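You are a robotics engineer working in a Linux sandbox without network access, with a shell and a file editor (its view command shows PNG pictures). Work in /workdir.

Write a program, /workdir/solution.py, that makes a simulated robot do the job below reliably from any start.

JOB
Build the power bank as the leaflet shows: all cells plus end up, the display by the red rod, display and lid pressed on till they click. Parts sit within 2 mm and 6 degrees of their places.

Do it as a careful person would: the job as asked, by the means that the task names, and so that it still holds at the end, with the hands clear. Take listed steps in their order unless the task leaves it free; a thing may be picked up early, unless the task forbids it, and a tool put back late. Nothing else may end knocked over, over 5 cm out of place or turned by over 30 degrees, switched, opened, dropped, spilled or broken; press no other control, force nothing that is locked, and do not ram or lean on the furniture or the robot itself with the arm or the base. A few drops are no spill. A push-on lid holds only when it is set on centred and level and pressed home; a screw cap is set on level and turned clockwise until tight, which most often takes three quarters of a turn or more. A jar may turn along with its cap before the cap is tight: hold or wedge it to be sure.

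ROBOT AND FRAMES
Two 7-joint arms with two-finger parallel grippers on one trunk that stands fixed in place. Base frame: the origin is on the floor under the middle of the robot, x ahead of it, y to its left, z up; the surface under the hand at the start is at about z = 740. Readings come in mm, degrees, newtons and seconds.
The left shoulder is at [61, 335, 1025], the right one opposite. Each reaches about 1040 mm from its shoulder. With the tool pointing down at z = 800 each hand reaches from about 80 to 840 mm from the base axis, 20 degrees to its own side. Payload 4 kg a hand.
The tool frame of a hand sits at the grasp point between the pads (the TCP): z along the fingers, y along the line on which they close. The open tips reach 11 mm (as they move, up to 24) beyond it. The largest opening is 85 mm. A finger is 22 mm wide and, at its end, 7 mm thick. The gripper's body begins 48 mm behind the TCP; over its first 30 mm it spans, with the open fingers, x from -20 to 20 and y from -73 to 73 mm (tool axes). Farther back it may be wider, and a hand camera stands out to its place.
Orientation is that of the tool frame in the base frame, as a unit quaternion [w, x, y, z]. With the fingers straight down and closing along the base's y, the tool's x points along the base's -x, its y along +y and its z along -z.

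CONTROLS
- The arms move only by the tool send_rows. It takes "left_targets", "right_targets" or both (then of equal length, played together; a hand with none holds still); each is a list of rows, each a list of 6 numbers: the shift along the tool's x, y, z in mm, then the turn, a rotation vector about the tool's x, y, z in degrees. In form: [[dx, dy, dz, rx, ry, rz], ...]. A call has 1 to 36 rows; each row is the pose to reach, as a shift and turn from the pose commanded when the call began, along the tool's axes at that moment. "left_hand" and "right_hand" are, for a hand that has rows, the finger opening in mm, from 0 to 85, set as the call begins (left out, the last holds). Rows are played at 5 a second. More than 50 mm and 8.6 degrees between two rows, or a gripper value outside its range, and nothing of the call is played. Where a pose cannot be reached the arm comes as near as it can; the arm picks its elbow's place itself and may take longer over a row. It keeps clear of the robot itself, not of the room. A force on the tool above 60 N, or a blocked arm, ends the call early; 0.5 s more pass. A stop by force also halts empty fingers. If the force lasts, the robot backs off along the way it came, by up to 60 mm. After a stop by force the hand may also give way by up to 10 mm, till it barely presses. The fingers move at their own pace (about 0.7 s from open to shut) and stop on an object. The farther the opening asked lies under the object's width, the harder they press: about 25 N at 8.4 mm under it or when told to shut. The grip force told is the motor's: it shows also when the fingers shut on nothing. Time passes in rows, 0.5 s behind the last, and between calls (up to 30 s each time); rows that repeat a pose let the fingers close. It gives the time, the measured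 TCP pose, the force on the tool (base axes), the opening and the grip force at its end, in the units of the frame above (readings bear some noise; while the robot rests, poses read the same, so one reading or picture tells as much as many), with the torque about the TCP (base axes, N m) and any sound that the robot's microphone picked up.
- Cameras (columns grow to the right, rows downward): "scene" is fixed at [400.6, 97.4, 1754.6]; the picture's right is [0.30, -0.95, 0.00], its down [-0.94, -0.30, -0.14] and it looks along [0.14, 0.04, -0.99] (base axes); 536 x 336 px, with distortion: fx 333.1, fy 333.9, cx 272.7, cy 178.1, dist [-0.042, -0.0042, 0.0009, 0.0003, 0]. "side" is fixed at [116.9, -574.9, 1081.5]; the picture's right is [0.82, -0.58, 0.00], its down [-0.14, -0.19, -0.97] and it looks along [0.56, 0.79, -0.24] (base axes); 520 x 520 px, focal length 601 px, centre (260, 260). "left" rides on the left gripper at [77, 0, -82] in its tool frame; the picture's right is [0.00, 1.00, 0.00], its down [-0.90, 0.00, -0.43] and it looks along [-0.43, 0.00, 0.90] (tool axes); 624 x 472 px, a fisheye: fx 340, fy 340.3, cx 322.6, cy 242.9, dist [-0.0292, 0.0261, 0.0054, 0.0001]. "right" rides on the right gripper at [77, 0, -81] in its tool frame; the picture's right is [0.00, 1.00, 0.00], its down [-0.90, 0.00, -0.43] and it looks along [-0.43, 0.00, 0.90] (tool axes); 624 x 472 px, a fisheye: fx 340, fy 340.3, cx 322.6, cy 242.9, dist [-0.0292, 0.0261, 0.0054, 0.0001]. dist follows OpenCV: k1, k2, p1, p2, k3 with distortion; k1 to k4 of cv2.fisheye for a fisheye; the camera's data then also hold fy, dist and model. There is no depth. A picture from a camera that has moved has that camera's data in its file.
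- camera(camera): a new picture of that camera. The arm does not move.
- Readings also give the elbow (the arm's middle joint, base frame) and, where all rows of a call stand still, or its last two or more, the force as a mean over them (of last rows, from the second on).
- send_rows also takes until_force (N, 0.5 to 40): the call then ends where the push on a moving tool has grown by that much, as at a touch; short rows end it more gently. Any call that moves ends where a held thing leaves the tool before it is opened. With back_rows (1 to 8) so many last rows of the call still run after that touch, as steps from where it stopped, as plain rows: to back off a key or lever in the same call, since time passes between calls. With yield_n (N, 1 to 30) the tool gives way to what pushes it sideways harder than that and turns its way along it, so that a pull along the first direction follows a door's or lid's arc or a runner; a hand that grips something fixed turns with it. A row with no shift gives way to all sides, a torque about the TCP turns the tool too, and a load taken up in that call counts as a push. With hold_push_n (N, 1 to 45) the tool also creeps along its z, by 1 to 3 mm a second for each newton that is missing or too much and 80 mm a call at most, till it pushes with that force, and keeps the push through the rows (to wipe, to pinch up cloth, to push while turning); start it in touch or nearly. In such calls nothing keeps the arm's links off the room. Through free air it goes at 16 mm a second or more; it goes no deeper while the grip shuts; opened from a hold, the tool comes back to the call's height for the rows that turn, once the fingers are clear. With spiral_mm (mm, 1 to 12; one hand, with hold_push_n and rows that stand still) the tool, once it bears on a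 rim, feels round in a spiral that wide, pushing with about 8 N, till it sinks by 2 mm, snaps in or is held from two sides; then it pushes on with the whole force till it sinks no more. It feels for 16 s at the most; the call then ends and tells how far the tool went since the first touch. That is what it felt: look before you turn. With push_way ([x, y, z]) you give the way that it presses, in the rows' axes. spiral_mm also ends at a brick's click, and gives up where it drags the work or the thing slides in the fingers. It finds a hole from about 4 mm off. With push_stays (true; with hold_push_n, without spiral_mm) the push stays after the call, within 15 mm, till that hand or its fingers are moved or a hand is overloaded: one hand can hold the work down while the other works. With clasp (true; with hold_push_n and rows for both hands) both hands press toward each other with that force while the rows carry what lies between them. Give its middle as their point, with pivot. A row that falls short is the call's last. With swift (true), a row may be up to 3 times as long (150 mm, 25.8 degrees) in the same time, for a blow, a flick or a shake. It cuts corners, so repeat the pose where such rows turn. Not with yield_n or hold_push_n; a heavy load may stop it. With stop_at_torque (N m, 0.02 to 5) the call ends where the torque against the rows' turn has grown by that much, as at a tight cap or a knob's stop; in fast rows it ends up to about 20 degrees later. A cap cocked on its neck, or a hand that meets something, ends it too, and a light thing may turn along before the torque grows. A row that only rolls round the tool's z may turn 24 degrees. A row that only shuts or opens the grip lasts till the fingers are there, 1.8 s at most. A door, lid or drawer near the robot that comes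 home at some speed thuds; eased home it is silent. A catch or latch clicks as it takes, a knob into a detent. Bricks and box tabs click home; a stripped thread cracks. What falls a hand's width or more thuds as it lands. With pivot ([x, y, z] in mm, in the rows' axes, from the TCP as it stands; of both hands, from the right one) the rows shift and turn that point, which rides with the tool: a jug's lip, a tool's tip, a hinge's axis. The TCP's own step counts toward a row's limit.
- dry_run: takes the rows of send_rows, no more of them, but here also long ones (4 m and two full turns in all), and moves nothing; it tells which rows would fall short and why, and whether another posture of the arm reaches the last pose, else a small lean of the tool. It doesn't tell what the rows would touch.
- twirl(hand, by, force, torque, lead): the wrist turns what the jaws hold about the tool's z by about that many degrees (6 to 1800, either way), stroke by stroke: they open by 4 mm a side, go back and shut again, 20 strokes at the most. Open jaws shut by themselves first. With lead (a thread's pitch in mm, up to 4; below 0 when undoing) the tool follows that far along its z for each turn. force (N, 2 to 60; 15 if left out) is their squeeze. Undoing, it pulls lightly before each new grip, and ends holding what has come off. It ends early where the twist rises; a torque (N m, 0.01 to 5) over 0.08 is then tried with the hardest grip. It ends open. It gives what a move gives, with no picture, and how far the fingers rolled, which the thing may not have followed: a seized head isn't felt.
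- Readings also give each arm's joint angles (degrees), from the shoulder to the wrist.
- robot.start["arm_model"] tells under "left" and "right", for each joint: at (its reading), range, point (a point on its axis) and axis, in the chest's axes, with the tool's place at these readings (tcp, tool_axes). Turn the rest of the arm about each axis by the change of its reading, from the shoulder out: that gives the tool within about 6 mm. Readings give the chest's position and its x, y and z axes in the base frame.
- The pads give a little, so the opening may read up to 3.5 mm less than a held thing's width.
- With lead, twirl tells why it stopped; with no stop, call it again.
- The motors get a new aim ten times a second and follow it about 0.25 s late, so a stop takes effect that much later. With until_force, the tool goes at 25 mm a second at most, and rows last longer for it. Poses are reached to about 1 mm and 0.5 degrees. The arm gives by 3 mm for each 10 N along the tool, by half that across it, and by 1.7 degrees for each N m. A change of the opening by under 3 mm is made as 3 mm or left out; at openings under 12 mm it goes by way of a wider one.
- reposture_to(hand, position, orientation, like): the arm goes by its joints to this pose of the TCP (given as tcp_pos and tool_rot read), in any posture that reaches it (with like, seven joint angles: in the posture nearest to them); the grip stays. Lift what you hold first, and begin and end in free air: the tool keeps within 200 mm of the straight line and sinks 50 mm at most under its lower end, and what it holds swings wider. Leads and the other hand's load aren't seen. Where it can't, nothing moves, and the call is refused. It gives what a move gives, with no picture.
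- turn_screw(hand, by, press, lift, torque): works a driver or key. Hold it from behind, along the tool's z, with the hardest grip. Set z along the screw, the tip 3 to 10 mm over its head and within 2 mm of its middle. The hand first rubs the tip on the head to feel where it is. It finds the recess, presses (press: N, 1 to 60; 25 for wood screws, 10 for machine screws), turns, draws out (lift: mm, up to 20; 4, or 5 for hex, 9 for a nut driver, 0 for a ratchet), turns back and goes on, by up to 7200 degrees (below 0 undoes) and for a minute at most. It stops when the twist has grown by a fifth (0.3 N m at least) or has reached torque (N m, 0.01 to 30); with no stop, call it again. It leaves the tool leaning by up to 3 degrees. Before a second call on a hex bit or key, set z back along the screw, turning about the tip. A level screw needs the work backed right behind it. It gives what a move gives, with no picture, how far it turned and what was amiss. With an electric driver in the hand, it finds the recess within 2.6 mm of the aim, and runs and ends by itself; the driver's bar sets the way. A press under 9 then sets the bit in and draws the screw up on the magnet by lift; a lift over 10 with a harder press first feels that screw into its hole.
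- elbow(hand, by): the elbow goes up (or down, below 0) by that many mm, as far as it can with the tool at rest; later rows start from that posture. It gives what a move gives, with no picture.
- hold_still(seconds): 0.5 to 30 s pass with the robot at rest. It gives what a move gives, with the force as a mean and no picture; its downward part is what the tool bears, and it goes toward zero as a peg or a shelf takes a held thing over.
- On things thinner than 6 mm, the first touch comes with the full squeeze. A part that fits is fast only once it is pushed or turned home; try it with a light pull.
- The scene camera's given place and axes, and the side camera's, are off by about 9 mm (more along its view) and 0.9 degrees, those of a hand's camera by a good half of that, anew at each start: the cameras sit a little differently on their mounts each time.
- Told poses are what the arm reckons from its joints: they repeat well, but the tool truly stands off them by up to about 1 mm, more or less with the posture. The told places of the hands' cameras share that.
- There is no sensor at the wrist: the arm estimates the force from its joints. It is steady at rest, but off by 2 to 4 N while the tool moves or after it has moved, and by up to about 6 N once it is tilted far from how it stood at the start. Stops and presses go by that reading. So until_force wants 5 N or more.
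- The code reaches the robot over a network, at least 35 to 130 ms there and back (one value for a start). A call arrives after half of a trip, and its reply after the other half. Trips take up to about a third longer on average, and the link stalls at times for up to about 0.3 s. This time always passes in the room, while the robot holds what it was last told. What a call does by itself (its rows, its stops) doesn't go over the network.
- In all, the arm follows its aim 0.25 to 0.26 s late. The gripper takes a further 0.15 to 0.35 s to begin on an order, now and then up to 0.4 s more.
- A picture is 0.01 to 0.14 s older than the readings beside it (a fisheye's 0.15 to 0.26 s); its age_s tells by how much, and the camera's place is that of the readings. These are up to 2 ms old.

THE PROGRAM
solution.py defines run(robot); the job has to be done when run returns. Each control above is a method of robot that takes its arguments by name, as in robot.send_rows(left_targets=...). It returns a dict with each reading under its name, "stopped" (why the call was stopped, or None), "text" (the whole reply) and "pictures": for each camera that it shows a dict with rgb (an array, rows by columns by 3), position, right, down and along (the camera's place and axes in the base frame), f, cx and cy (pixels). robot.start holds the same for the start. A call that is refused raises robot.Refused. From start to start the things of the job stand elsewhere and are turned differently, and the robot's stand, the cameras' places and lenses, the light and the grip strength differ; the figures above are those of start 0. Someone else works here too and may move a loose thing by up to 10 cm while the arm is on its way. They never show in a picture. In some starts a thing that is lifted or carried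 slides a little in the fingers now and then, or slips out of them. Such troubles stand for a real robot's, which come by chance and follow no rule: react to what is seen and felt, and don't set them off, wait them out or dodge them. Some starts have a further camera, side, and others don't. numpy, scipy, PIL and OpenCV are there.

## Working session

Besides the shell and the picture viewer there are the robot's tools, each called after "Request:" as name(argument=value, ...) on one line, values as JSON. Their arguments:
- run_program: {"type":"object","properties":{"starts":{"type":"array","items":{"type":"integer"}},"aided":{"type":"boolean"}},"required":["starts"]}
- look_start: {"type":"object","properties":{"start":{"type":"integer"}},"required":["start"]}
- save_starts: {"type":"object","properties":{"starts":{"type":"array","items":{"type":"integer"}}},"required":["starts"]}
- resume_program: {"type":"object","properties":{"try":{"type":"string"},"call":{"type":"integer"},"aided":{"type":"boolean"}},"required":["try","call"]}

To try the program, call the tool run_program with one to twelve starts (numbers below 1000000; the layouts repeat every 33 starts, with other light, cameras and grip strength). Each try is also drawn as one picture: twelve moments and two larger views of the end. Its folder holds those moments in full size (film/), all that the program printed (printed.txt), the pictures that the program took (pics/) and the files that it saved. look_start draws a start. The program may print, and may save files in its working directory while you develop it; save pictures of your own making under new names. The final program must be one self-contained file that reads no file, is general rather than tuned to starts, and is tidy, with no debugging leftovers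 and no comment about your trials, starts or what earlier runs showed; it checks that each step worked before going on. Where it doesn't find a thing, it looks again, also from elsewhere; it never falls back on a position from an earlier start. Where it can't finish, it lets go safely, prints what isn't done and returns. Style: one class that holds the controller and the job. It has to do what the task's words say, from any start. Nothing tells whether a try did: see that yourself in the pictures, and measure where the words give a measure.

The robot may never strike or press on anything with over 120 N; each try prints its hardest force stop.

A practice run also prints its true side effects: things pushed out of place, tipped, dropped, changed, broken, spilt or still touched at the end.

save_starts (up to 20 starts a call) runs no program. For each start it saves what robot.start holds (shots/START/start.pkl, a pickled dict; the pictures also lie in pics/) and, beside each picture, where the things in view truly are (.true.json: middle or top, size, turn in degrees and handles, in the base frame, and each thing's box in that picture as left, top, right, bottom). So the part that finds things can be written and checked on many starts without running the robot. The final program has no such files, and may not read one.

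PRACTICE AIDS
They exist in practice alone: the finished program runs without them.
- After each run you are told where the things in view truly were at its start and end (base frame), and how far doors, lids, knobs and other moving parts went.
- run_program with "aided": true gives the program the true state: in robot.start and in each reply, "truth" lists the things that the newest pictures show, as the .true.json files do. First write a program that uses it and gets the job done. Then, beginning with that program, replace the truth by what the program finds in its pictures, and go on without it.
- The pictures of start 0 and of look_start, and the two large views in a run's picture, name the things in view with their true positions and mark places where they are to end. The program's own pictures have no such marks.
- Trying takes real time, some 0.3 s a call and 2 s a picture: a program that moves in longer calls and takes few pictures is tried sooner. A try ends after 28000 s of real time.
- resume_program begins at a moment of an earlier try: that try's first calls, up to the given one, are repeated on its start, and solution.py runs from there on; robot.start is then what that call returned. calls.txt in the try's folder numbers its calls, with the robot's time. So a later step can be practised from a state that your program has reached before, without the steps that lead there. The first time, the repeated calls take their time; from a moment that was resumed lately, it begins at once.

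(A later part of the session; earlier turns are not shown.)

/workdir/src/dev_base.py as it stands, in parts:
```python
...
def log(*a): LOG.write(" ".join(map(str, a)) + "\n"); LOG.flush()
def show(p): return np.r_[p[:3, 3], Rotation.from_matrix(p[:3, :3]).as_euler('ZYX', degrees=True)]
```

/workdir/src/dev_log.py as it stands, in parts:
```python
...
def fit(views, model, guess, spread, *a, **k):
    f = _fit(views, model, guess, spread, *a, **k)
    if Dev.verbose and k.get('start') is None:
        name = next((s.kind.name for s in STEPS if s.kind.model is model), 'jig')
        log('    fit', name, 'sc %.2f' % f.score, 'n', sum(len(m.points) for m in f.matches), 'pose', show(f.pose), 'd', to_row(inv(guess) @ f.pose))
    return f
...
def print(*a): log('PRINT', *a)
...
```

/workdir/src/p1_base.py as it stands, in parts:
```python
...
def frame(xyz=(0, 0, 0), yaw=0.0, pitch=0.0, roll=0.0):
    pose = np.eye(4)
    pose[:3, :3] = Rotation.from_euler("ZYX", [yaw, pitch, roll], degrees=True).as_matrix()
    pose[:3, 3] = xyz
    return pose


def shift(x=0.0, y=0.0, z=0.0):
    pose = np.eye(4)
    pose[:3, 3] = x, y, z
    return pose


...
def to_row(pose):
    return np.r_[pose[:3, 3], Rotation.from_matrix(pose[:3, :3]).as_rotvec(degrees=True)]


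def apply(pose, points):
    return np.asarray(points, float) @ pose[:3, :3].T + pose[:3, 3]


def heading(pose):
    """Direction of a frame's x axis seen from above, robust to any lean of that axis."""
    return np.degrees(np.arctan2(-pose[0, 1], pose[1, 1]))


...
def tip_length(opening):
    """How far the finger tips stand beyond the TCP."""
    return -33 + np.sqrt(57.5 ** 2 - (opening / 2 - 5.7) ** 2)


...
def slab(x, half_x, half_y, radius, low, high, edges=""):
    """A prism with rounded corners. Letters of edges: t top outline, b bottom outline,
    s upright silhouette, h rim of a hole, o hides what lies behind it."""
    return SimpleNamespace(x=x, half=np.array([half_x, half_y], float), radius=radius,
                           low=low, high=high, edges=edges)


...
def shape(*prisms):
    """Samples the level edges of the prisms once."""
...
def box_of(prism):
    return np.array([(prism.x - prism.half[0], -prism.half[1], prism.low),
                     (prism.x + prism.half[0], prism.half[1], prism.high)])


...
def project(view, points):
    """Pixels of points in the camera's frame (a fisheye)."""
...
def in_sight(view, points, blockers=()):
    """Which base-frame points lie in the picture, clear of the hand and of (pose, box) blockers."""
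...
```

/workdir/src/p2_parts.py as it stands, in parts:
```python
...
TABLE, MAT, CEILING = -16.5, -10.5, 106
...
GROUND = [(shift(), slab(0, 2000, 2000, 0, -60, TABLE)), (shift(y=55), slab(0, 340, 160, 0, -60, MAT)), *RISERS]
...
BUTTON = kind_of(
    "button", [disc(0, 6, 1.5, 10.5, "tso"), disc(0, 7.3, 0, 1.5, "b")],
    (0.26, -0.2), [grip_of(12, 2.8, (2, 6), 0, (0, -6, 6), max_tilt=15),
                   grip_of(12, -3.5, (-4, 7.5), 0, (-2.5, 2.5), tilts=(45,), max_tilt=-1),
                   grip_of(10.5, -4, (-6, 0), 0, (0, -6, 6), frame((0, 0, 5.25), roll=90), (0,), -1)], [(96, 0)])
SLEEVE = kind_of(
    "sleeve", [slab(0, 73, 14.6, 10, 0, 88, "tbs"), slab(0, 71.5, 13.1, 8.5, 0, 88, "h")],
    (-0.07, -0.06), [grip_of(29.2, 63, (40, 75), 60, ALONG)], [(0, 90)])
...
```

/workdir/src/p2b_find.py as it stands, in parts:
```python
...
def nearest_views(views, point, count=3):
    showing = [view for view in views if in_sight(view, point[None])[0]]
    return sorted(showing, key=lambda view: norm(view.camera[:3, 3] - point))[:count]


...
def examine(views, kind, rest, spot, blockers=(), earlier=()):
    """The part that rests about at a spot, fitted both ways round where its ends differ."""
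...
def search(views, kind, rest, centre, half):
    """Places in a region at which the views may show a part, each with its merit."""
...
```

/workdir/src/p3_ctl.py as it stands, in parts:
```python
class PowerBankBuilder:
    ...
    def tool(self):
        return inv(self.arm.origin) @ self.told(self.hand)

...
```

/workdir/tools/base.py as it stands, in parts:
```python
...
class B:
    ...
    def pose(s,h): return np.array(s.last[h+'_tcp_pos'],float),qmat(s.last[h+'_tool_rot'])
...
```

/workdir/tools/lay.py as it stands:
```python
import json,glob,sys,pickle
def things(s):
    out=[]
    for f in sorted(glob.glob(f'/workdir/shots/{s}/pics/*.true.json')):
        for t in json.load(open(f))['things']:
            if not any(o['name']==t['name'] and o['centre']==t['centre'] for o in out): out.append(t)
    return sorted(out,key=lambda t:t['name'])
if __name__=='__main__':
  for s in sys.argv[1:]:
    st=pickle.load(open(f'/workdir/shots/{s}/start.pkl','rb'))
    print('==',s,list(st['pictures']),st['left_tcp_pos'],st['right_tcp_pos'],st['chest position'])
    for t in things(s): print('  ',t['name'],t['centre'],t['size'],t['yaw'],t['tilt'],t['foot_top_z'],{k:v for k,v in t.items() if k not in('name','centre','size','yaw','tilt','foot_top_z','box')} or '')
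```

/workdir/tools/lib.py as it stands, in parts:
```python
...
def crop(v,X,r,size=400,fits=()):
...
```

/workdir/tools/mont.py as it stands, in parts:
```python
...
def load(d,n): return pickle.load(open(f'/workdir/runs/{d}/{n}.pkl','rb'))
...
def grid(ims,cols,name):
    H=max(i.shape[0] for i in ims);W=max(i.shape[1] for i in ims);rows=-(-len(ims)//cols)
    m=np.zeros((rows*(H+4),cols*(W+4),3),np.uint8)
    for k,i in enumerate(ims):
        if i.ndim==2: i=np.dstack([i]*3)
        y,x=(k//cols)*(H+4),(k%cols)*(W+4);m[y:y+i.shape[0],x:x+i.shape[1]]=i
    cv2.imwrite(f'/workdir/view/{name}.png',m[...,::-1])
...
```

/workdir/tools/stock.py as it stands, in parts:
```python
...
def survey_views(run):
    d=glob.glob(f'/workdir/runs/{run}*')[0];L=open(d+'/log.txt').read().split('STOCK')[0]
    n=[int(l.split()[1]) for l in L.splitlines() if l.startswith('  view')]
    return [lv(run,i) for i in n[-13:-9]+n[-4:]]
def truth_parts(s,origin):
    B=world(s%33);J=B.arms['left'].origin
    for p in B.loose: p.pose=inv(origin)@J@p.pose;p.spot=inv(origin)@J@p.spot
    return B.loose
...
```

View /workdir/view/a.png

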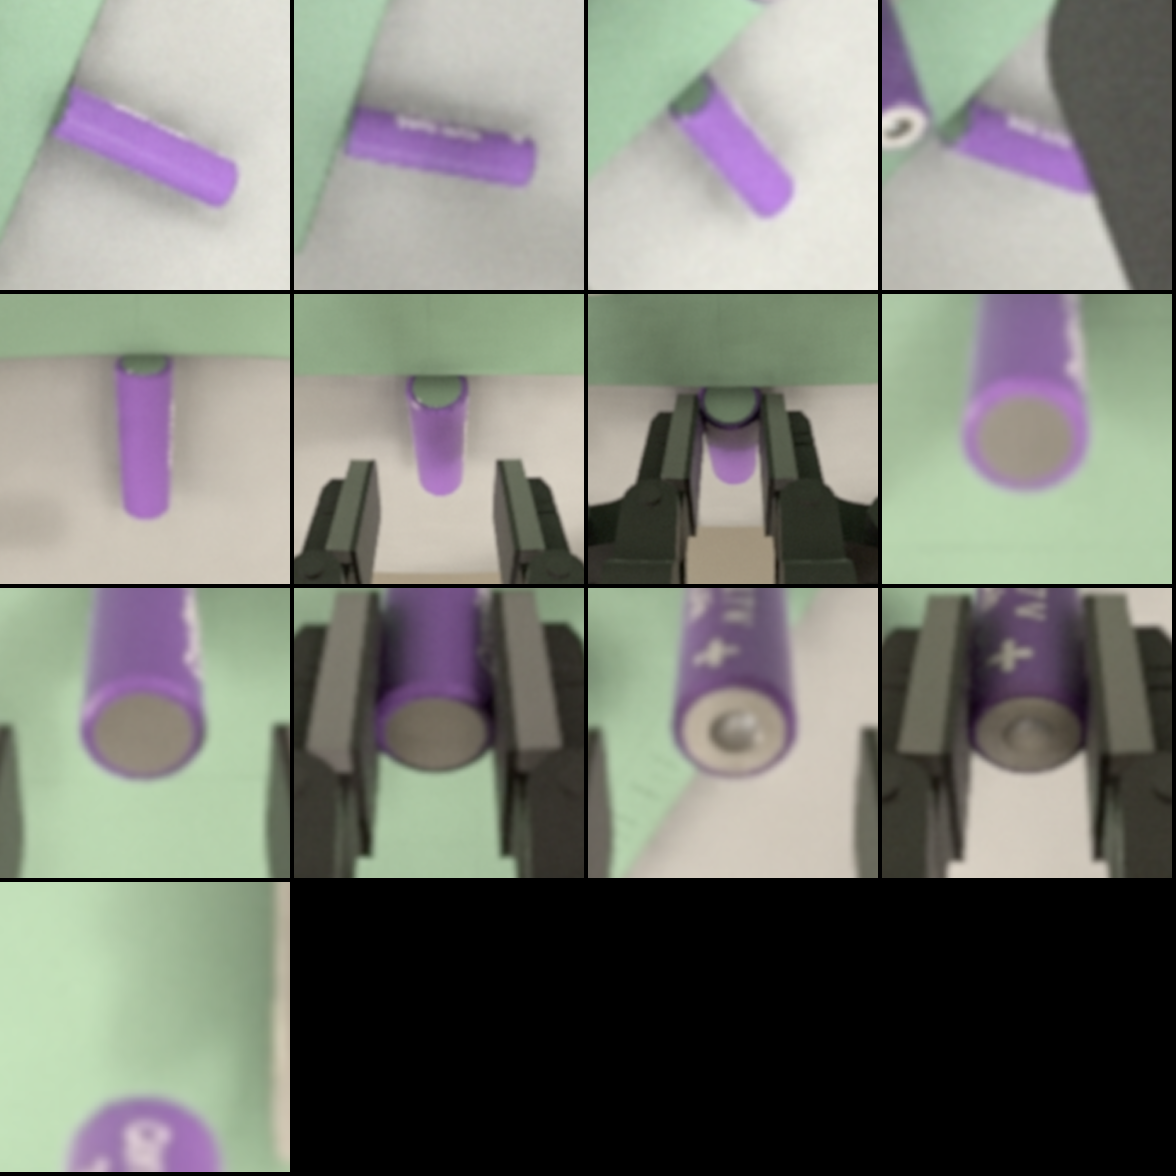

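```bash
cd /workdir/tools; export OMP_NUM_THREADS=1 OPENBLAS_NUM_THREADS=1
cat > pol.py <<'E'
from stock import *
import re
def cell_views():
    out=[]
    for d in sorted(glob.glob('/workdir/runs/02[0-9]_start*'))+sorted(glob.glob('/workdir/runs/019*')):
        if not os.path.exists(d+'/log.txt'): continue
        L=open(d+'/log.txt').read().splitlines();n=None;run=os.path.basename(d);k=9
        for i,l in enumerate(L):
            if l.startswith('  view'): n=int(l.split()[1]);k+=1
            if l.startswith('PLAN'): k=-1
            if l.startswith('    fit cell') and k in (0,1) and not L[i-1].startswith('    fit'):
                p=np.array(re.search(r'\[(.*?)\]',l).group(1).split(),float)
                out.append((run,n,k,frame(p[:3],*p[3:])))
    return out
MATBOX=np.array([apply(p,box_of(b)) for p,b in GROUND[1:]])
def pattern(v,pose,z=65,R=(1.2,2.4,3.2,4,4.8)):
    face=np.array([(r*np.cos(a),r*np.sin(a),z) for r in R for a in np.arange(16)*np.pi/8])
    P=apply(pose,face);eye=v.camera[:3,3]-P.mean(0);c=eye@pose[:3,2]/norm(eye)*(1 if z else -1)
    ok=in_sight(v,P,[(shift(),MATBOX+[[-1],[1]])])
    if c<.3 or ok.mean()<.4: return None
    s=cv2.remap(v.image,project(v,apply(inv(v.camera),P[ok]))[None].astype(np.float32),None,cv2.INTER_LINEAR)[0].sum(1)
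    A=np.c_[np.ones(ok.sum()),face[ok,:2]];r=s-A@np.linalg.lstsq(A,s,rcond=None)[0]
    return norm(eye),c,ok.mean(),s.mean()/3,r.std()/s.mean()
if __name__=='__main__':
    rows=[]
    for run,n,k,p in cell_views():
        v=lv(run,n);up=p[2,2]>.9
        for z in (65,0):
            r=pattern(v,p,z)
            if r:
                rows.append((run,n,k,up,z,*r))
                if not up or r[-1]<.05: print(run,n,k,'up' if up else 'lying',z,np.round(r,3).tolist(),'%.3f'%r[-1])
    for k in (0,1): print(k,np.percentile([r[-1] for r in rows if r[2]==k and r[3]],[0,2,5,25,50,100])*100,np.percentile([r[5] for r in rows if r[2]==k and r[3]],[0,50,100]),len([r for r in rows if r[2]==k]))
E
python3 pol.py
```

```text
022_start2 54 0 lying 65 [181.466, 0.643, 1.0, 110.222, 0.196] 0.196
022_start2 55 0 lying 65 [201.325, 0.542, 1.0, 97.434, 0.013] 0.013
022_start2 56 0 lying 65 [181.418, 0.641, 1.0, 105.577, 0.217] 0.217
022_start2 57 0 lying 65 [201.577, 0.54, 1.0, 100.985, 0.013] 0.013
022_start2 58 0 lying 65 [181.608, 0.642, 1.0, 94.566, 0.217] 0.217
022_start2 59 0 lying 65 [201.866, 0.54, 1.0, 103.492, 0.014] 0.014
022_start2 60 0 lying 65 [181.398, 0.64, 1.0, 105.608, 0.203] 0.203
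022_start2 61 1 lying 65 [125.718, 0.936, 1.0, 108.071, 0.213] 0.213
027_start1 70 0 lying 65 [203.341, 0.548, 0.775, 65.541, 0.022] 0.022
027_start1 71 1 lying 65 [133.646, 0.823, 0.8, 68.316, 0.017] 0.017
027_start1 74 0 up 65 [175.237, 0.896, 1.0, 116.843, 0.006] 0.006
027_start1 75 1 up 65 [142.191, 0.824, 1.0, 100.341, 0.009] 0.009
027_start29 54 0 lying 65 [197.473, 0.459, 1.0, 113.931, 0.015] 0.015
027_start29 55 0 lying 65 [210.324, 0.751, 1.0, 121.956, 0.252] 0.252
027_start29 56 1 lying 65 [111.928, 0.916, 1.0, 122.476, 0.198] 0.198
027_start32 54 0 lying 65 [199.402, 0.546, 1.0, 85.889, 0.015] 0.015
027_start32 55 0 lying 65 [223.293, 0.76, 1.0, 132.894, 0.322] 0.322
027_start32 56 1 lying 65 [125.41, 0.914, 1.0, 137.598, 0.262] 0.262
0 [ 0.64 15.41 17.72 22.92 26.68 42.14] [162.99 176.79 187.55] 80
1 [ 0.92 13.43 14.48 16.85 19.84 39.46] [103.18 140.45 147.96] 72
```

```bash
cd /workdir/runs; grep -h "REVIEW" 0[12]*/log.txt | awk '{k=$2; if($3=="board"||$3=="holder")k=$2; for(i=1;i<=NF;i++) if($i=="sc") print k,$(i+1)}' | sort | awk '{a[$1]=a[$1]" "$2} END{for(k in a) print k":"a[k]}'; grep -H "REVIEW button" 0[12]*/log.txt | cut -c1-130; grep -c "left the tool" 0[12]*/log.txt | grep -v ":0"; cd ../tools;  export OMP_NUM_THREADS=1 OPENBLAS_NUM_THREADS=1
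python3 - <<'E'
from stock import *
ims=[]
for run in ('027_start8','027_start32','020_start6'):
    s=int(run.split('start')[1]);V=survey_views(run);T=truth_parts(s,V[0].origin)
    p=[p for p in T if p.kind is BUTTON][0];X=p.spot[:3,3];print(run,X,p.t['tilt'])
    N=nearest_views(V,X,4)
    ims+=[crop(v,X+(0,0,5),8000/norm(v.camera[:3,3]-X),250) for v in N]+[np.zeros((250,250,3),np.uint8)]*(4-len(N))
    for rest in BUTTON.rests:
        r=examine(N[:3],BUTTON,rest,p.spot);print('  exam',rest.upright,r.score,r.stain,show(r.spot))
        for f in search(V,BUTTON,rest,(0,20),(440,260)): print('    ',rest.upright,show(f.spot)[:4],'%.2f %.2f %.2f'%(f.score,f.stain,f.merit))
grid(ims,4,'a')
E
```

```text
display: 0.47 0.50 0.57 0.58 0.58 0.62 0.64 0.66 0.68
cell: 0.47 0.52 0.54 0.56 0.56 0.58 0.58 0.60 0.60 0.61 0.62 0.63 0.64 0.64 0.64 0.64 0.65 0.65 0.66 0.66 0.66 0.66 0.67 0.67 0.68 0.68 0.68 0.69 0.69 0.69 0.70 0.70 0.70 0.70 0.70 0.70 0.71 0.71 0.71 0.71 0.72 0.73 0.73 0.73 0.73 0.75 0.75 0.75 0.75 0.75 0.75 0.78 0.79 0.79 0.79
lid: 0.79
grey: 0.76 0.77 0.80 0.85 0.85 0.85 0.87 0.88 0.89
white: 0.79 0.81 0.82 0.82 0.84 0.87 0.89
control: 0.69 0.78 0.80 0.81 0.84 0.85 0.85
spring: 0.57 0.60 0.63 0.67 0.69 0.69 0.70
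button: 0.54 0.54 0.56 0.56 0.57 0.60 0.60 0.61 0.62 0.63 0.76
sleeve: 0.00 0.44 0.46 0.47 0.47 0.48 0.56 0.73 0.82
022_start13/log.txt:  REVIEW button True [309.79  20.85 -10.52  -0.    -0.02   0.01] sc 0.76 st 0.01
027_start1/log.txt:  REVIEW button True [ 39.84 133.55 -10.51  -0.     0.    -0.01] sc 0.57 st 0.01
027_start29/log.txt:  REVIEW button True [ 63.57 146.31 -10.5   -0.    -0.    -0.01] sc 0.61 st 0.00
027_start32/log.txt:  REVIEW button True [350.85 147.7  -16.5    0.    -0.    -0.  ] sc 0.56 st 0.02
027_start32/log.txt:  REVIEW button True [351.13 147.94 -16.5    0.    -0.    -0.  ] sc 0.63 st 0.01
027_start32/log.txt:  REVIEW button True [351.35 148.34 -16.5    0.     0.    -0.02] sc 0.62 st 0.01
027_start32/log.txt:  REVIEW button True [349.39 148.32 -16.5    0.    -0.    -0.01] sc 0.60 st 0.02
027_start32/log.txt:  REVIEW button True [347.35 150.17 -16.5    0.     0.    -0.  ] sc 0.54 st 0.02
027_start32/log.txt:  REVIEW button False [347.35 150.17 -16.5    0.     0.    -0.  ] sc 0.54 st 0.02
027_start32/log.txt:  REVIEW button True [348.02 155.77 -16.49   0.     0.     0.01] sc 0.56 st 0.02
027_start32/log.txt:  REVIEW button True [347.82 154.64 -16.5    0.     0.     0.01] sc 0.60 st 0.01
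012_start0/log.txt:1
027_start1/log.txt:1
027_start32/log.txt:1
027_start8/log.txt:2
027_start8 [ 48.35  59.61 -10.46] 0
  exam True 0.6584562188501257 0.021423062333575875 [ 47.36  60.64 -10.58 -85.01  -0.01   0.01]
     True [ 98.26 265.26 -16.49   0.  ] 0.51 0.01 1.34
     True [266.63 110.19 -10.65  -0.  ] 0.50 0.14 0.95
     True [ 98.14 265.49 -16.51  -0.  ] 0.50 0.01 1.31
     True [ 47.71  60.44 -10.71  -0.  ] 0.61 0.03 1.17
     True [266.64 110.17 -10.65  -0.  ] 0.49 0.14 0.76
  exam False 0.4330636936141826 0.021677789791905638 [ 48.18  61.61 -10.69  94.52  -0.01  -0.05]
     False [ 99.31 264.65 -16.51  21.33] 0.44 0.01 1.18
     False [ 99.32 264.76 -16.49  21.23] 0.46 0.00 1.19
     False [ 49.11  61.41 -10.58  98.53] 0.43 0.03 0.96
027_start32 [351.77 148.02 -16.23] 96
  exam True 0.5733234194038567 0.01339371917217234 [351.22 147.56 -16.52  93.97   0.    -0.  ]
     True [163.13 110.32 -10.54  -0.  ] 0.49 0.12 1.03
     True [267.84 110.22 -10.51   0.  ] 0.47 0.12 0.93
     True [205.91 111.53  -3.48   0.  ] 0.42 0.12 0.87
     True [351.26 147.52 -16.5    0.  ] 0.56 0.01 1.09
     True [163.13 110.32 -10.54  -0.  ] 0.49 0.12 0.85
  exam False 0.41151264330417076 0.0001682881476291481 [351.91 146.89 -16.28  96.07  -0.01   0.22]
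     False [347.35 147.   -16.62  88.62] 0.41 0.01 0.98
     False [350.88 147.59 -16.68  -0.7 ] 0.74 0.00 1.29
020_start6 [ 29.68 180.53 -10.33] 0
  exam True 0.6280243998234201 2.312350582416651e-05 [ 30.96 180.51 -10.61 154.14  -0.    -0.03]
     True [141.96 268.14 -16.49  -0.  ] 0.51 0.03 1.36
     True [ 30.97 180.51 -10.61  -0.  ] 0.64 0.00 1.30
     True [162.8  109.71 -10.63  -0.  ] 0.51 0.13 0.95
     True [180.54 111.02  -3.5    0.  ] 0.43 0.13 0.83
     True [142.2  268.62 -16.52  -0.  ] 0.52 0.04 1.35
     True [ 30.97 180.51 -10.61  -0.  ] 0.64 0.00 1.29
     True [162.8  109.71 -10.63  -0.  ] 0.51 0.13 0.70
  exam False 0.3926950016733593 0.0018474084034190686 [ 29.52 180.18 -10.65 -25.92   0.    -0.01]
     False [-119.38  270.86  -16.25  153.97] 0.62 0.14 0.93
```

View /workdir/view/a.png

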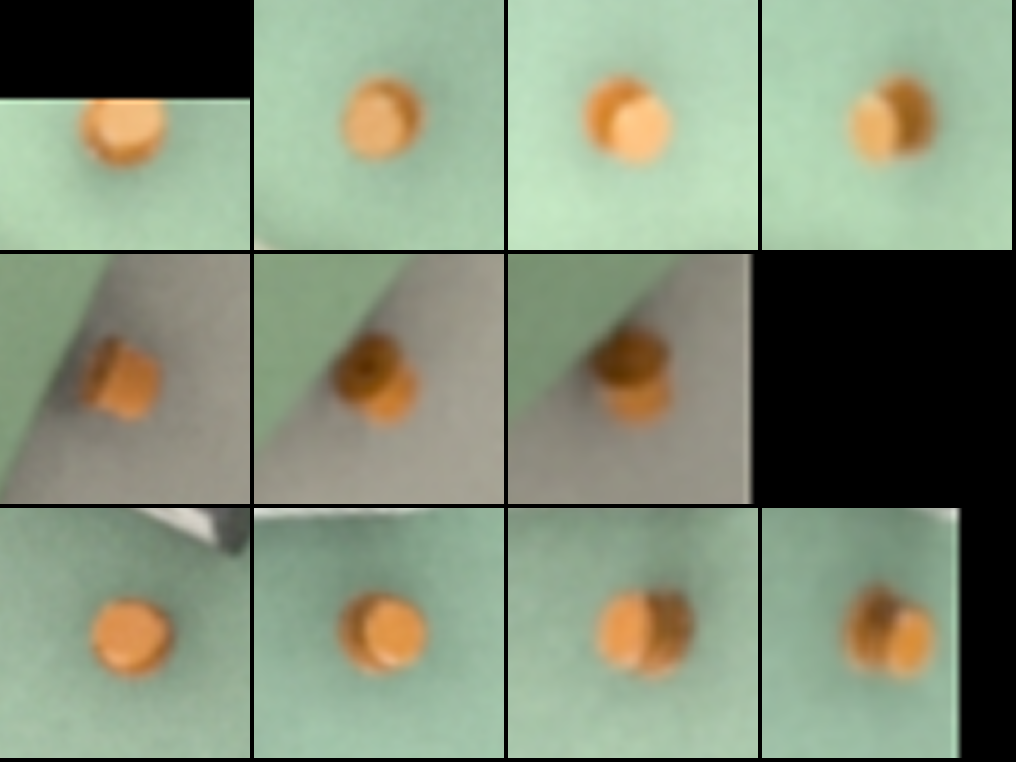

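```bash
cd /workdir/tools;  export OMP_NUM_THREADS=1 OPENBLAS_NUM_THREADS=1
python3 - <<'E'
from stock import *
import re
ims=[]
for d in sorted(glob.glob('/workdir/runs/02[2-9]_start*')):
    L=open(d+'/log.txt').read().splitlines();n=None;run=os.path.basename(d)
    for i,l in enumerate(L):
        if l.startswith('  view'): n=int(l.split()[1])
        if l.startswith('  REVIEW sleeve') and 'sc 0.00' not in l:
            p=np.array(re.search(r'\[(.*?)\]',l).group(1).split(),float);p=frame(p[:3],*p[3:]);v=lv(run,n)
            f=fit([v],SLEEVE.model,p,(1,1,.4,.3,.3,1));print(run,n,l[:110],f.score)
            ims.append(crop(v,apply(p,(0,0,55)),170,400,[f]))
grid(ims,3,'a')
E
```

```text
022_start13 83   REVIEW sleeve True [-292.22  157.09  -11.62  141.46   -0.24   -0.13] sc 0.73 st 0.01 0.7822544668045912Traceback (most recent call last):
  File "<stdin>", line 5, in <module>
FileNotFoundError: [Errno 2] No such file or directory: '/workdir/runs/023_start2/log.txt'
```

View /workdir/view/a.png

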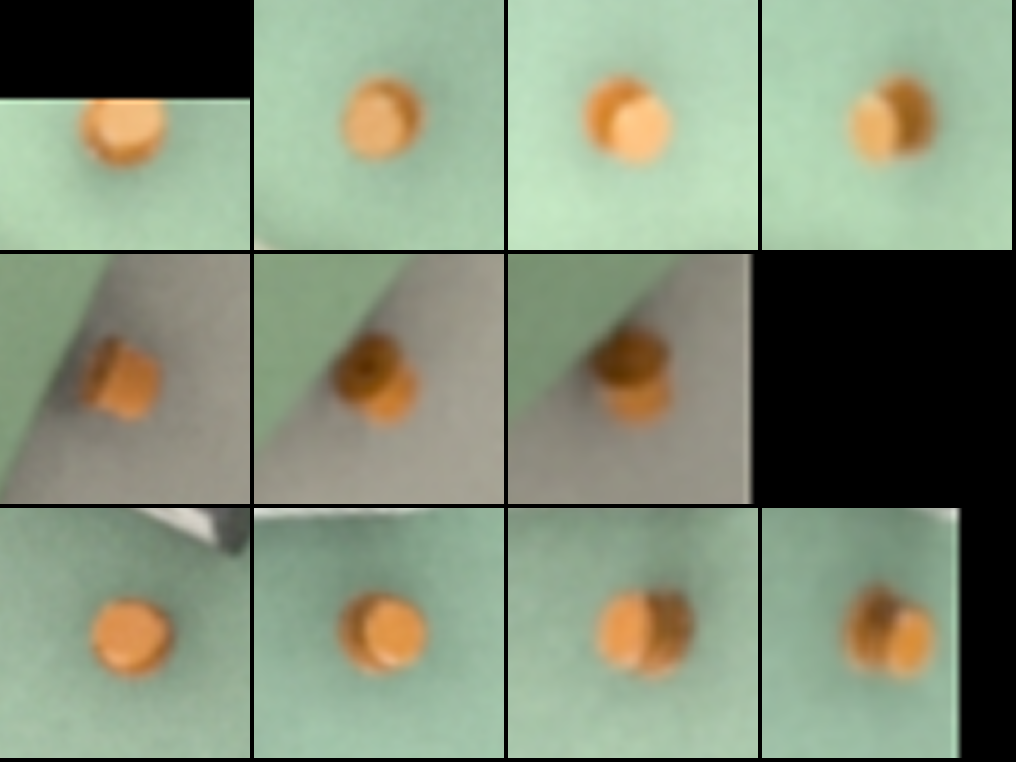

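```bash
cd /workdir/tools;  export OMP_NUM_THREADS=1 OPENBLAS_NUM_THREADS=1
cat > slv.py <<'E'
from stock import *
import re
def reviews(name,pat='02[2-9]'):
  for d in sorted(glob.glob(f'/workdir/runs/{pat}_start*/log.txt')):
    L=open(d).read().splitlines();n=None;run=d.split('/')[-2]
    for i,l in enumerate(L):
        if l.startswith('  view'): n=int(l.split()[1])
        if l.startswith('  REVIEW '+name) and 'sc 0.00' not in l:
            p=np.array(re.search(r'\[(.*?)\]',l).group(1).split(),float);yield run,n,frame(p[:3],*p[3:])
if __name__=='__main__':
    ims=[]
    for run,n,p in reviews('sleeve'):
        v=lv(run,n);f=fit([v],SLEEVE.model,p,(1,1,.4,.3,.3,1));print(run,n,show(p),f.score)
        ims.append(crop(v,apply(p,(0,0,55)),170,400,[f]))
    grid(ims,3,'a')
E
python3 slv.py
```

```text
022_start13 83 [-292.22  157.09  -11.62  141.46   -0.24   -0.13] 0.7822544668045912
027_start1 24 [-215.38  139.65  -11.08    0.01    0.14    0.38] 0.44172049173249206
027_start1 25 [-214.28  139.99  -10.44    0.26   -0.32    0.16] 0.4830546318010902
027_start1 102 [-260.69  135.47  -11.29   45.16    0.11    0.02] 0.5948708758022592
027_start1 124 [ -0.75 100.12 -10.99   0.25   0.21   0.11] 0.4825343186232386
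027_start1 147 [ -0.58  98.18 -11.03   0.25   0.29   0.06] 0.48616594994795326
027_start1 169 [ -0.23  99.46 -11.     0.     0.25   0.08] 0.4846353682407359
027_start29 88 [-280.46  170.25  -10.96  118.73   -0.02   -0.05] 0.8241394006695155
```

View /workdir/view/a.png

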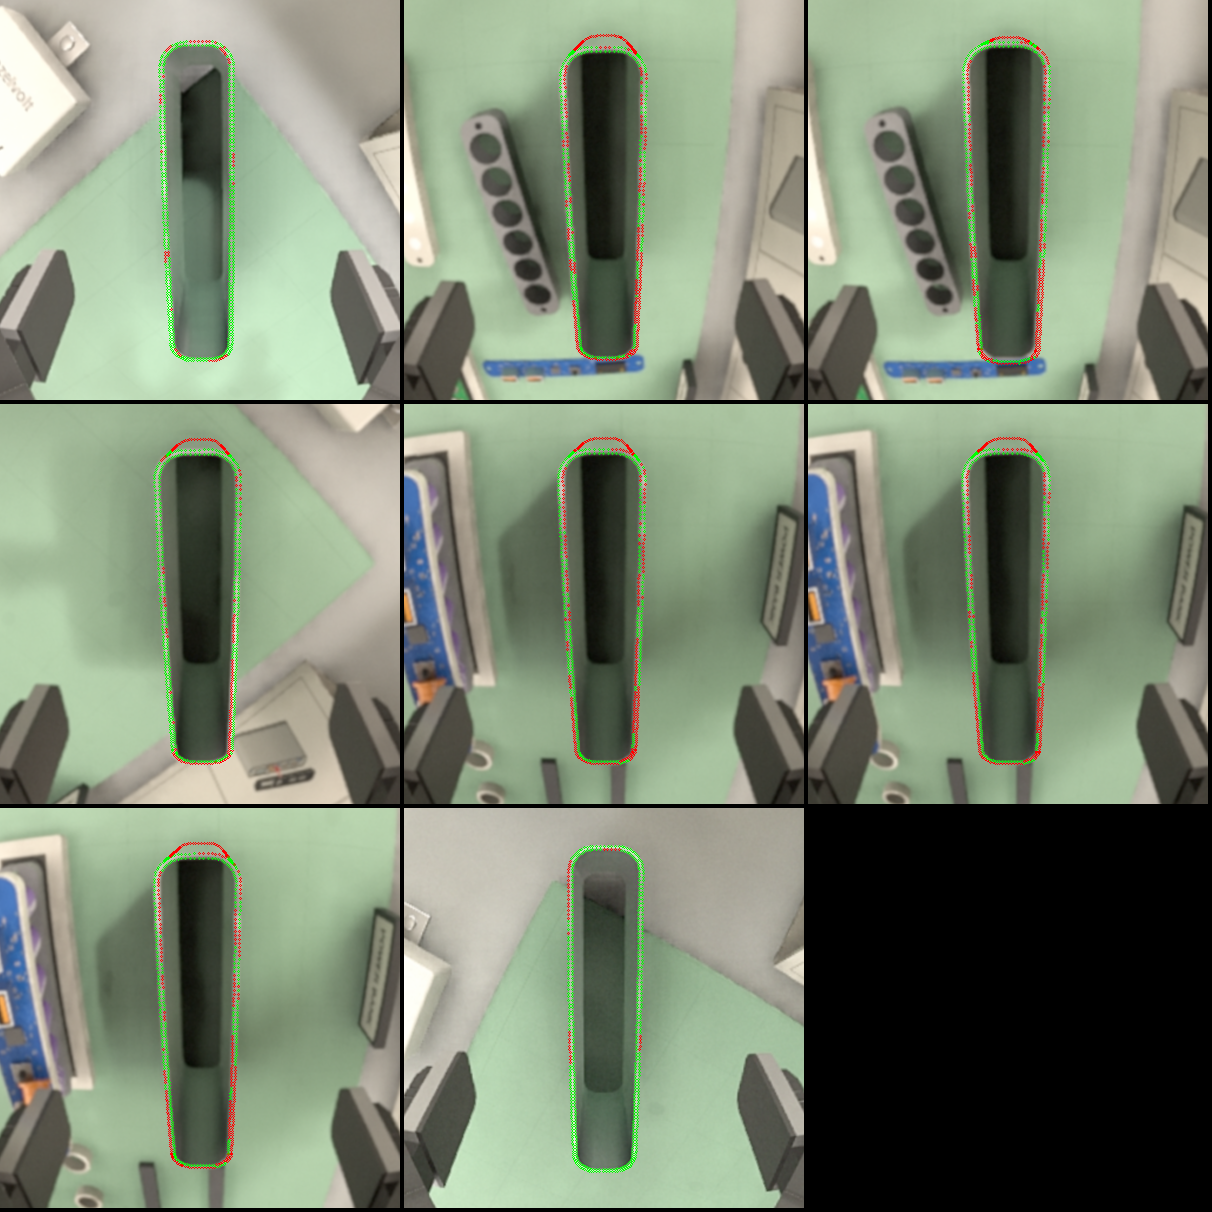

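```bash
cd /workdir/tools;  export OMP_NUM_THREADS=1 OPENBLAS_NUM_THREADS=1
python3 - <<'E'
from slv import *
M={'both':SLEEVE.model,'inner':shape(slab(0, 73, 14.6, 10, 0, 88, "bs"), slab(0, 71.5, 13.1, 8.5, 0, 88, "h")),
 'inneronly':shape(slab(0, 73, 14.6, 10, 0, 88, ""), slab(0, 71.5, 13.1, 8.5, 0, 88, "h")),
 'foot':shape(slab(0, 73, 14.6, 10, 0, 88, ""), slab(0, 71.5, 13.1, 8.5, 0, 88, "h"), slab(0, 71.5, 13.1, 8.5, 0, 0, "h"))}
for run,n,p in reviews('sleeve'):
    p=frame((*p[:2,3],MAT),heading(p))
    for k in (0,1,2):
        v=lv(run,n+k);out=[]
        for name,m in M.items():
            f=fit([v],m,p,(1.5,1.5,2,.5,.5,1),pivot=(0,0,88));d=to_row(inv(p@shift(z=88))@f.pose@shift(z=88));out.append(f'{name} {f.score:.2f} {d[0]:5.2f} {d[1]:5.2f} {d[2]:5.2f} p{d[4]:5.2f}')
        print(run[4:],n+k,' | '.join(out))
E
```

```text
start13 83 both 0.80 -0.38  0.26 -2.44 p 0.29 | inner 0.91 -0.43  0.27 -2.44 p 0.12 | inneronly 0.91 -0.43  0.27 -2.44 p 0.12 | foot 0.82 -0.40  0.27 -2.65 p 0.23
start13 84 both 0.77 -0.32  0.47 -2.31 p 0.42 | inner 0.90 -0.41  0.48 -2.23 p 0.25 | inneronly 0.90 -0.41  0.48 -2.23 p 0.25 | foot 0.81 -0.36  0.47 -2.38 p 0.40
start13 85 both 0.68 -0.42  0.56 -2.64 p 0.11 | inner 0.73  0.71  0.55 -2.46 p-0.00 | inneronly 0.73  0.71  0.55 -2.46 p-0.00 | foot 0.72 -0.46  0.53 -2.56 p 0.22
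start1 24 both 0.45  0.59  0.01 -2.10 p-0.19 | inner 0.57  0.68  0.06 -2.58 p-0.54 | inneronly 0.74  0.62  0.08 -2.27 p-0.31 | foot 0.67  0.63  0.06 -2.47 p-0.26
start1 25 both 0.50  0.66 -0.13 -2.88 p-0.82 | inner 0.68  0.71 -0.08 -3.23 p-1.09 | inneronly 0.74  0.68 -0.03 -2.50 p-0.33 | foot 0.68  0.70 -0.06 -2.89 p-0.34
start1 26 both 0.50  0.61  0.04 -2.35 p-0.20 | inner 0.59  0.65  0.09 -2.65 p-0.48 | inneronly 0.79  0.62  0.09 -2.59 p-0.41 | foot 0.71  0.63  0.08 -2.68 p-0.45
start1 25 both 0.49 -0.46 -0.32 -1.52 p-1.02 | inner 0.68 -0.39 -0.41 -3.18 p-1.05 | inneronly 0.74 -0.40 -0.36 -2.49 p-0.34 | foot 0.68 -0.40 -0.40 -2.87 p-0.34
start1 26 both 0.49 -0.48 -0.29 -2.09 p-0.34 | inner 0.59 -0.44 -0.25 -2.66 p-0.49 | inneronly 0.79 -0.47 -0.25 -2.59 p-0.42 | foot 0.71 -0.46 -0.25 -2.69 p-0.46
start1 27 both 0.53 -0.48 -0.15 -2.31 p-0.07 | inner 0.60 -0.46 -0.11 -2.47 p-0.04 | inneronly 0.80 -0.46 -0.11 -2.46 p-0.06 | foot 0.66 -0.44 -0.11 -2.39 p-0.24
start1 102 both 0.62  0.26 -0.06 -1.99 p-0.31 | inner 0.58  0.41 -0.12 -2.44 p-0.59 | inneronly 0.76  0.34 -0.11 -2.26 p-0.38 | foot 0.71  0.37 -0.13 -2.97 p-0.30
start1 103 both 0.63  0.50 -0.13 -2.38 p-0.13 | inner 0.57  0.55 -0.17 -2.24 p-0.36 | inneronly 0.78  0.54 -0.17 -2.24 p-0.33 | foot 0.74  0.57 -0.18 -2.75 p-0.25
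start1 104 both 0.61  0.15 -0.02 -1.86 p 0.21 | inner 0.61  0.18 -0.05 -1.96 p 0.28 | inneronly 0.90  0.19 -0.05 -1.95 p 0.29 | foot 0.73  0.18 -0.05 -2.02 p 0.28
start1 124 both 0.49  0.45 -0.35 -2.31 p 0.07 | inner 0.60  0.54 -0.30 -2.79 p-0.51 | inneronly 0.80  0.52 -0.30 -2.75 p-0.38 | foot 0.70  0.54 -0.31 -3.00 p-0.40
start1 125 both 0.48  0.35 -0.27 -2.62 p-0.22 | inner 0.61  0.38 -0.24 -2.72 p-0.60 | inneronly 0.84  0.31 -0.24 -2.56 p-0.45 | foot 0.71  0.32 -0.25 -2.73 p-0.42
start1 126 both 0.45  0.34 -0.29  1.92 p-0.10 | inner 0.46  0.08 -0.25  1.61 p-0.23 | inneronly 0.63  0.02 -0.29  1.48 p 0.02 | foot 0.52  0.01 -0.36  1.13 p 0.36
start1 147 both 0.50  0.58 -0.20 -2.52 p-0.09 | inner 0.62  0.65 -0.21 -2.91 p-0.49 | inneronly 0.80  0.64 -0.21 -2.79 p-0.33 | foot 0.69  0.65 -0.22 -2.99 p-0.35
start1 148 both 0.49  0.69 -0.10 -2.76 p-0.16 | inner 0.61  0.72 -0.08 -2.89 p-0.53 | inneronly 0.84  0.66 -0.08 -2.74 p-0.40 | foot 0.74  0.67 -0.08 -2.91 p-0.42
start1 149 both 0.45  0.19  0.00  1.98 p-0.12 | inner 0.48 -0.06  0.03  1.70 p-0.24 | inneronly 0.67 -0.11  0.00  1.60 p-0.04 | foot 0.53 -0.13 -0.09  1.10 p 0.39
start1 169 both 0.49  0.52 -0.28 -2.19 p-0.13 | inner 0.63  0.62 -0.27 -2.88 p-0.55 | inneronly 0.79  0.58 -0.27 -2.75 p-0.36 | foot 0.70  0.60 -0.28 -3.07 p-0.38
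start1 170 both 0.49  0.48 -0.14 -2.18 p-0.24 | inner 0.60  0.50 -0.12 -2.43 p-0.48 | inneronly 0.83  0.48 -0.12 -2.39 p-0.42 | foot 0.72  0.50 -0.12 -2.56 p-0.42
start1 171 both 0.45  0.40 -0.35  1.79 p-0.04 | inner 0.44  0.16 -0.32  1.53 p-0.13 | inneronly 0.65  0.12 -0.34  1.48 p-0.01 | foot 0.53  0.11 -0.43  1.06 p 0.39
start29 88 both 0.84  0.09  0.07 -0.90 p 0.35 | inner 0.91 -0.04  0.07 -0.60 p-0.00 | inneronly 0.91 -0.04  0.07 -0.60 p-0.00 | foot 0.84  0.04  0.07 -0.82 p 0.26
start29 89 both 0.78  0.03 -0.06 -0.73 p 0.30 | inner 0.92 -0.05 -0.08 -0.47 p 0.03 | inneronly 0.92 -0.05 -0.08 -0.47 p 0.03 | foot 0.87 -0.01 -0.07 -0.67 p 0.21
start29 90 both 0.72  0.09 -0.29 -0.91 p 0.17 | inner 0.84 -0.03 -0.30 -0.59 p 0.06 | inneronly 0.84 -0.03 -0.30 -0.59 p 0.06 | foot 0.83  0.04 -0.32 -0.72 p 0.20
```

```bash
cd /workdir; grep -A22 "^PLAN 12 sleeve call 603" runs/027_start1/log.txt | cut -c1-170;  grep -A24 "^PLAN 12 sleeve call 515" runs/027_start1/log.txt | cut -c1-170; python3 tools/lay.py 1 | grep -i "sleeve\|lid\|cap"
```

```text
PLAN 12 sleeve call 603 ('sleeve', 'left', (0, 0, 0, 0), 0, 'cost 0.0', 'direct') 0s
  view 124 t 1033
      T sleeve [-1.27 99.98 33.62] 0.0 0
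    fit sleeve sc 0.38 n 603 pose [  1.05  99.89 -10.79   0.31   0.06  -0.04] d [ 1.05 -0.11 -0.29 -0.04  0.06  0.31]
  REVIEW sleeve True [ -0.75 100.12 -10.99   0.25   0.21   0.11] sc 0.46 st 0.03
  mv l call 607 t 1035 [  -0.47   99.38  129.72 -179.73] e [ 0.04 -0.58  0.55]    F [1.4, -0.6, -0.3] o 43.1  load None
  mv l call 608 t 1036 [  -0.17   99.58  110.92 -179.73] e [-0.26 -0.38  0.65] 9   F [1.0, -0.5, 1.7] o 43.1  load None
  view 125 t 1037
    fit sleeve sc 0.47 n 601 pose [ -1.11 100.12 -11.79  -0.     0.39   0.18] d [-0.37  0.   -0.8   0.07  0.18 -0.25]
  mv l call 611 t 1040 [  -0.27   99.18   75.72 -179.73] e [-0.16 -0.77  0.1 ] 9   F [1.3, 0.9, 1.5] o 43.1  load None
  mv l call 612 t 1045 [  -0.27   99.28   75.82 -179.73] e [-0.16 -0.67 -0.  ]    F [1.3, 1.1, 1.6] o 28.8  load None
  mv l call 613 t 1047 [  -0.27   99.28   75.82 -179.73] e [-0.16 -0.67 -0.  ]    F [1.3, 1.1, 1.8] o 28.8  load None
  view 126 t 1048
    fit sleeve sc 0.48 n 464 pose [ -0.51  99.53 -11.74   0.05   0.09   0.26] d [-0.13  0.11 -0.75  0.16  0.12 -0.22]
  HAND sleeve [-0.13  0.11 -0.75  0.16  0.12 -0.22] 
  view 127 t 1052
      T sleeve [  0.03 -56.02 139.62] 0.0 0
    fit sleeve sc 0.70 n 474 pose [ -0.13 -56.39  95.    -0.13   0.1    0.19] d [-0.13  0.25  0.23  0.11  0.22 -0.17]
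    fit sleeve sc 0.67 n 470 pose [  0.12 -56.47  94.81  -0.09  -0.26   0.15] d [ 0.13  0.17  2.55  0.07 -0.14 -0.13]
    fit sleeve sc 0.65 n 469 pose [  0.15 -56.37  94.35  -0.04  -0.3    0.23] d [ 0.15  0.27  4.58  0.15 -0.18 -0.08]
    fit sleeve sc 0.42 n 526 pose [  0.51 -56.87  86.1   -0.24  -0.56  -0.01] d [ 0.51 -0.23 -1.16 -0.09 -0.44 -0.28]
    fit sleeve sc 0.39 n 546 pose [  0.56 -56.95  84.93  -0.2   -0.56  -0.15] d [ 0.56 -0.31  0.16 -0.23 -0.44 -0.24]
  HAND sleeve [-0.13  0.25  0.23  0.11  0.22 -0.17] 
PLAN 12 sleeve call 515 ('sleeve', 'left', (0, 0, 0, 0), 0, 'cost 0.0', 'direct') 0s
  view 102 t 928
    fit sleeve sc 0.56 n 603 pose [-260.69  135.47  -11.29   45.16    0.11    0.02] d [ 0.19  0.24 -0.79  0.02  0.11  0.2 ]
  REVIEW sleeve True [-260.69  135.47  -11.29   45.16    0.11    0.02] sc 0.56 st 0.04
  mv l call 519 t 930 [-260.84  135.69  130.02 -134.66] e [0.11 0.29 0.22]    F [1.3, 1.0, -0.7] o 43.6  load None
  mv l call 520 t 931 [-260.54  135.79  110.52 -134.81] e [-0.18  0.14  0.57] 9   F [-0.3, 0.1, 0.9] o 43.6  load None
  view 103 t 932
    fit sleeve sc 0.61 n 602 pose [-260.57  135.59  -12.33   45.15    0.17    0.08] d [ 0.18  0.   -1.04  0.06  0.06 -0.01]
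  mv l call 523 t 934 [-260.24  135.49   75.72 -134.81] e [-0.18 -0.28 -0.21] 9   F [1.9, -0.3, 0.8] o 43.6  load None
  mv l call 524 t 940 [-260.44  135.39   75.42 -134.66] e [ 0.04 -0.21  0.09]    F [1.8, 0.0, 0.8] o 28.8  load None
  mv l call 525 t 941 [-260.44  135.39   75.42 -134.66] e [ 0.04 -0.21  0.09]    F [1.9, 0.0, 0.6] o 28.8  load None
  view 104 t 942
    fit sleeve sc 0.61 n 459 pose [-260.45  135.32  -12.03   45.13    0.05   -0.18] d [-0.09 -0.07 -0.73 -0.2   0.05 -0.23]
  HAND sleeve [-0.09 -0.07 -0.73 -0.2   0.05 -0.23] 
  view 105 t 948
      T button [20.92  1.02 86.62] 55.0 69
      T sleeve [  0.03 -57.02 124.62] 0.0 0
    fit sleeve sc 0.35 n 469 pose [  0.22 -56.61  94.16  -0.2    0.51   0.06] d [-0.17  0.11 -0.21  0.15  0.54 -0.1 ]
    fit sleeve sc 0.47 n 492 pose [  0.12 -56.39  88.74  -0.07   0.54   0.16] d [-0.27  0.32 -3.13  0.25  0.57  0.03]
    fit sleeve sc 0.48 n 499 pose [  0.1  -56.46  88.32  -0.13   0.58   0.14] d [-0.29  0.26 -1.05  0.23  0.61 -0.03]
    fit sleeve sc 0.47 n 505 pose [  0.09 -56.5   88.02  -0.17   0.6    0.12] d [-0.3   0.21  1.14  0.21  0.62 -0.07]
    fit sleeve sc 0.48 n 536 pose [  0.25 -56.63  83.98  -0.08   0.13  -0.47] d [-0.14  0.08 -0.39 -0.38  0.16  0.03]
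  HAND sleeve [-0.27  0.33 -5.63  0.25  0.57  0.03] 
    fit jig sc 0.82 n 101 pose [ 0.29 -0.27 -0.03  0.02 -0.   -0.  ] d [ 0.29 -0.27 -0.03 -0.   -0.    0.02]
    fit control board sc 0.71 n 239 pose [ 1.25 -0.52 75.6   0.22 -0.03 -0.06] d [ 0.97 -0.25 -0.07 -0.06 -0.02  0.2 ]
   aluminium sleeve [710.0, 345.0, 790.0] [146.0, 29.0, 88.0] -90.0 0 [746.0, 834.0] 
   black end cap [570.0, 130.0, 795.0] [146.0, 29.0, 92.0] -90.0 0 [749.0, 841.0] 
   black port lid [476.0, 350.0, 750.0] [146.0, 29.0, 9.0] 140.0 0 [746.0, 755.0] 
```

```bash
cd /workdir/tools;  export OMP_NUM_THREADS=1 OPENBLAS_NUM_THREADS=1
python3 - <<'E'
from slv import *
M={'both':SLEEVE.model,'inner':shape(slab(0, 73, 14.6, 10, 0, 88, "bs"), slab(0, 71.5, 13.1, 8.5, 0, 88, "h")),
 'inneronly':shape(slab(0, 73, 14.6, 10, 0, 88, ""), slab(0, 71.5, 13.1, 8.5, 0, 88, "h"))}
for run,n in (('027_start1',105),('027_start1',127),('027_start29',91),('022_start13',86)):
    v=lv(run,n);L=v.load[1];print(run,n,show(v.tool@L))
    pivot=apply(inv(L),(0,0,tip_length(29)-3))
    for name,m in M.items():
        F=[fit([v],m,shift(z=-s)@v.tool@L,(1,.3,1.5,.5,1.5,.5),pivot=pivot) for s in np.arange(0,26,2.5)]
        print('  ',name,' '.join(f'{f.pose[2,3]:.1f}:{f.score:.2f}' for f in F),show(max(F,key=lambda f:f.score).pose))
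v=lv('027_start1',105);L=v.load[1]
f=fit([v],M['both'],shift(z=-14)@v.tool@L,(1,.3,1.5,.5,1.5,.5))
w=lv('027_start1',127);g=fit([w],M['both'],w.tool@w.load[1],(1,.3,1.5,.5,1.5,.5))
grid([crop(v,apply(f.pose,(0,0,80)),236,560,[f]),crop(w,apply(g.pose,(0,0,80)),236,560,[g])],2,'a')
E
```

```text
027_start1 105 [  0.39 -56.71  94.37  -0.1   -0.03  -0.09]
   both 94.2:0.35 88.7:0.47 88.3:0.48 88.1:0.47 84.0:0.48 78.7:0.60 78.4:0.59 78.2:0.59 78.1:0.59 72.0:0.44 71.3:0.45 [  0.15 -56.51  78.65  -0.2    0.48   0.15]
   inner 96.1:0.44 89.6:0.52 88.8:0.53 88.2:0.52 83.7:0.53 78.7:0.68 78.5:0.69 78.4:0.68 78.2:0.68 77.1:0.65 76.6:0.63 [  0.41 -56.58  78.51  -0.17   0.1    0.14]
   inneronly 94.4:0.26 90.2:0.39 89.6:0.42 88.1:0.39 83.6:0.48 80.3:0.56 78.0:0.65 77.7:0.66 77.4:0.65 77.1:0.62 73.6:0.38 [  1.45 -56.67  77.72  -0.09  -0.54   0.11]
027_start1 127 [  0.   -56.64  94.76   0.04  -0.12   0.08]
   both 95.0:0.71 94.8:0.67 94.3:0.64 86.1:0.42 84.9:0.39 84.6:0.38 84.2:0.37 78.5:0.28 76.1:0.26 73.8:0.25 70.0:0.23 [ -0.12 -56.39  94.99  -0.12   0.1    0.19]
   inner 94.5:0.71 94.1:0.70 93.9:0.69 93.7:0.67 86.1:0.41 84.4:0.40 80.0:0.32 77.5:0.31 74.9:0.31 72.4:0.30 69.9:0.29 [  0.17 -56.42  94.52  -0.04  -0.34   0.19]
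   inneronly 94.7:0.77 94.6:0.75 94.3:0.71 93.6:0.62 86.0:0.21 83.7:0.19 79.9:0.12 77.3:0.12 74.9:0.13 72.5:0.12 69.8:0.08 [ -1.17 -56.65  94.75  -0.11   0.4   -0.01]
027_start29 91 [  0.3  -56.55  94.84  -0.19  -0.01  -0.1 ]
   both 94.2:0.68 93.9:0.68 93.6:0.61 90.0:0.45 82.5:0.42 82.0:0.44 81.6:0.44 81.1:0.43 80.5:0.41 78.3:0.23 71.5:0.18 [ -0.06 -56.54  94.2   -0.17   0.21  -0.16]
   inner 94.0:0.79 93.6:0.79 93.3:0.76 92.8:0.71 92.2:0.63 84.3:0.24 79.9:0.13 77.4:0.12 74.9:0.11 72.4:0.10 69.8:0.10 [  0.38 -56.55  93.99  -0.15  -0.35  -0.16]
   inneronly 94.0:0.79 93.6:0.79 93.3:0.76 92.8:0.71 92.2:0.63 84.3:0.24 79.9:0.13 77.4:0.12 74.9:0.11 72.4:0.10 69.8:0.10 [  0.38 -56.55  93.99  -0.15  -0.35  -0.16]
022_start13 86 [  0.18 -56.44  95.53  -0.06  -0.28   0.09]
   both 94.9:0.61 94.4:0.62 93.9:0.55 92.6:0.49 84.3:0.32 81.8:0.38 81.3:0.38 80.8:0.38 79.7:0.36 77.1:0.23 71.8:0.21 [  1.33 -56.48  94.35   0.09  -1.12  -0.05]
   inner 94.3:0.74 93.7:0.73 93.3:0.70 92.8:0.67 91.3:0.58 88.3:0.45 82.8:0.39 78.6:0.16 75.5:0.13 73.0:0.15 70.6:0.12 [  1.43 -56.43  94.29   0.04  -1.6   -0.04]
   inneronly 94.3:0.74 93.7:0.73 93.3:0.70 92.8:0.67 91.3:0.58 88.3:0.45 82.8:0.39 78.6:0.16 75.5:0.13 73.0:0.15 70.6:0.12 [  1.43 -56.43  94.29   0.04  -1.6   -0.04]
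```

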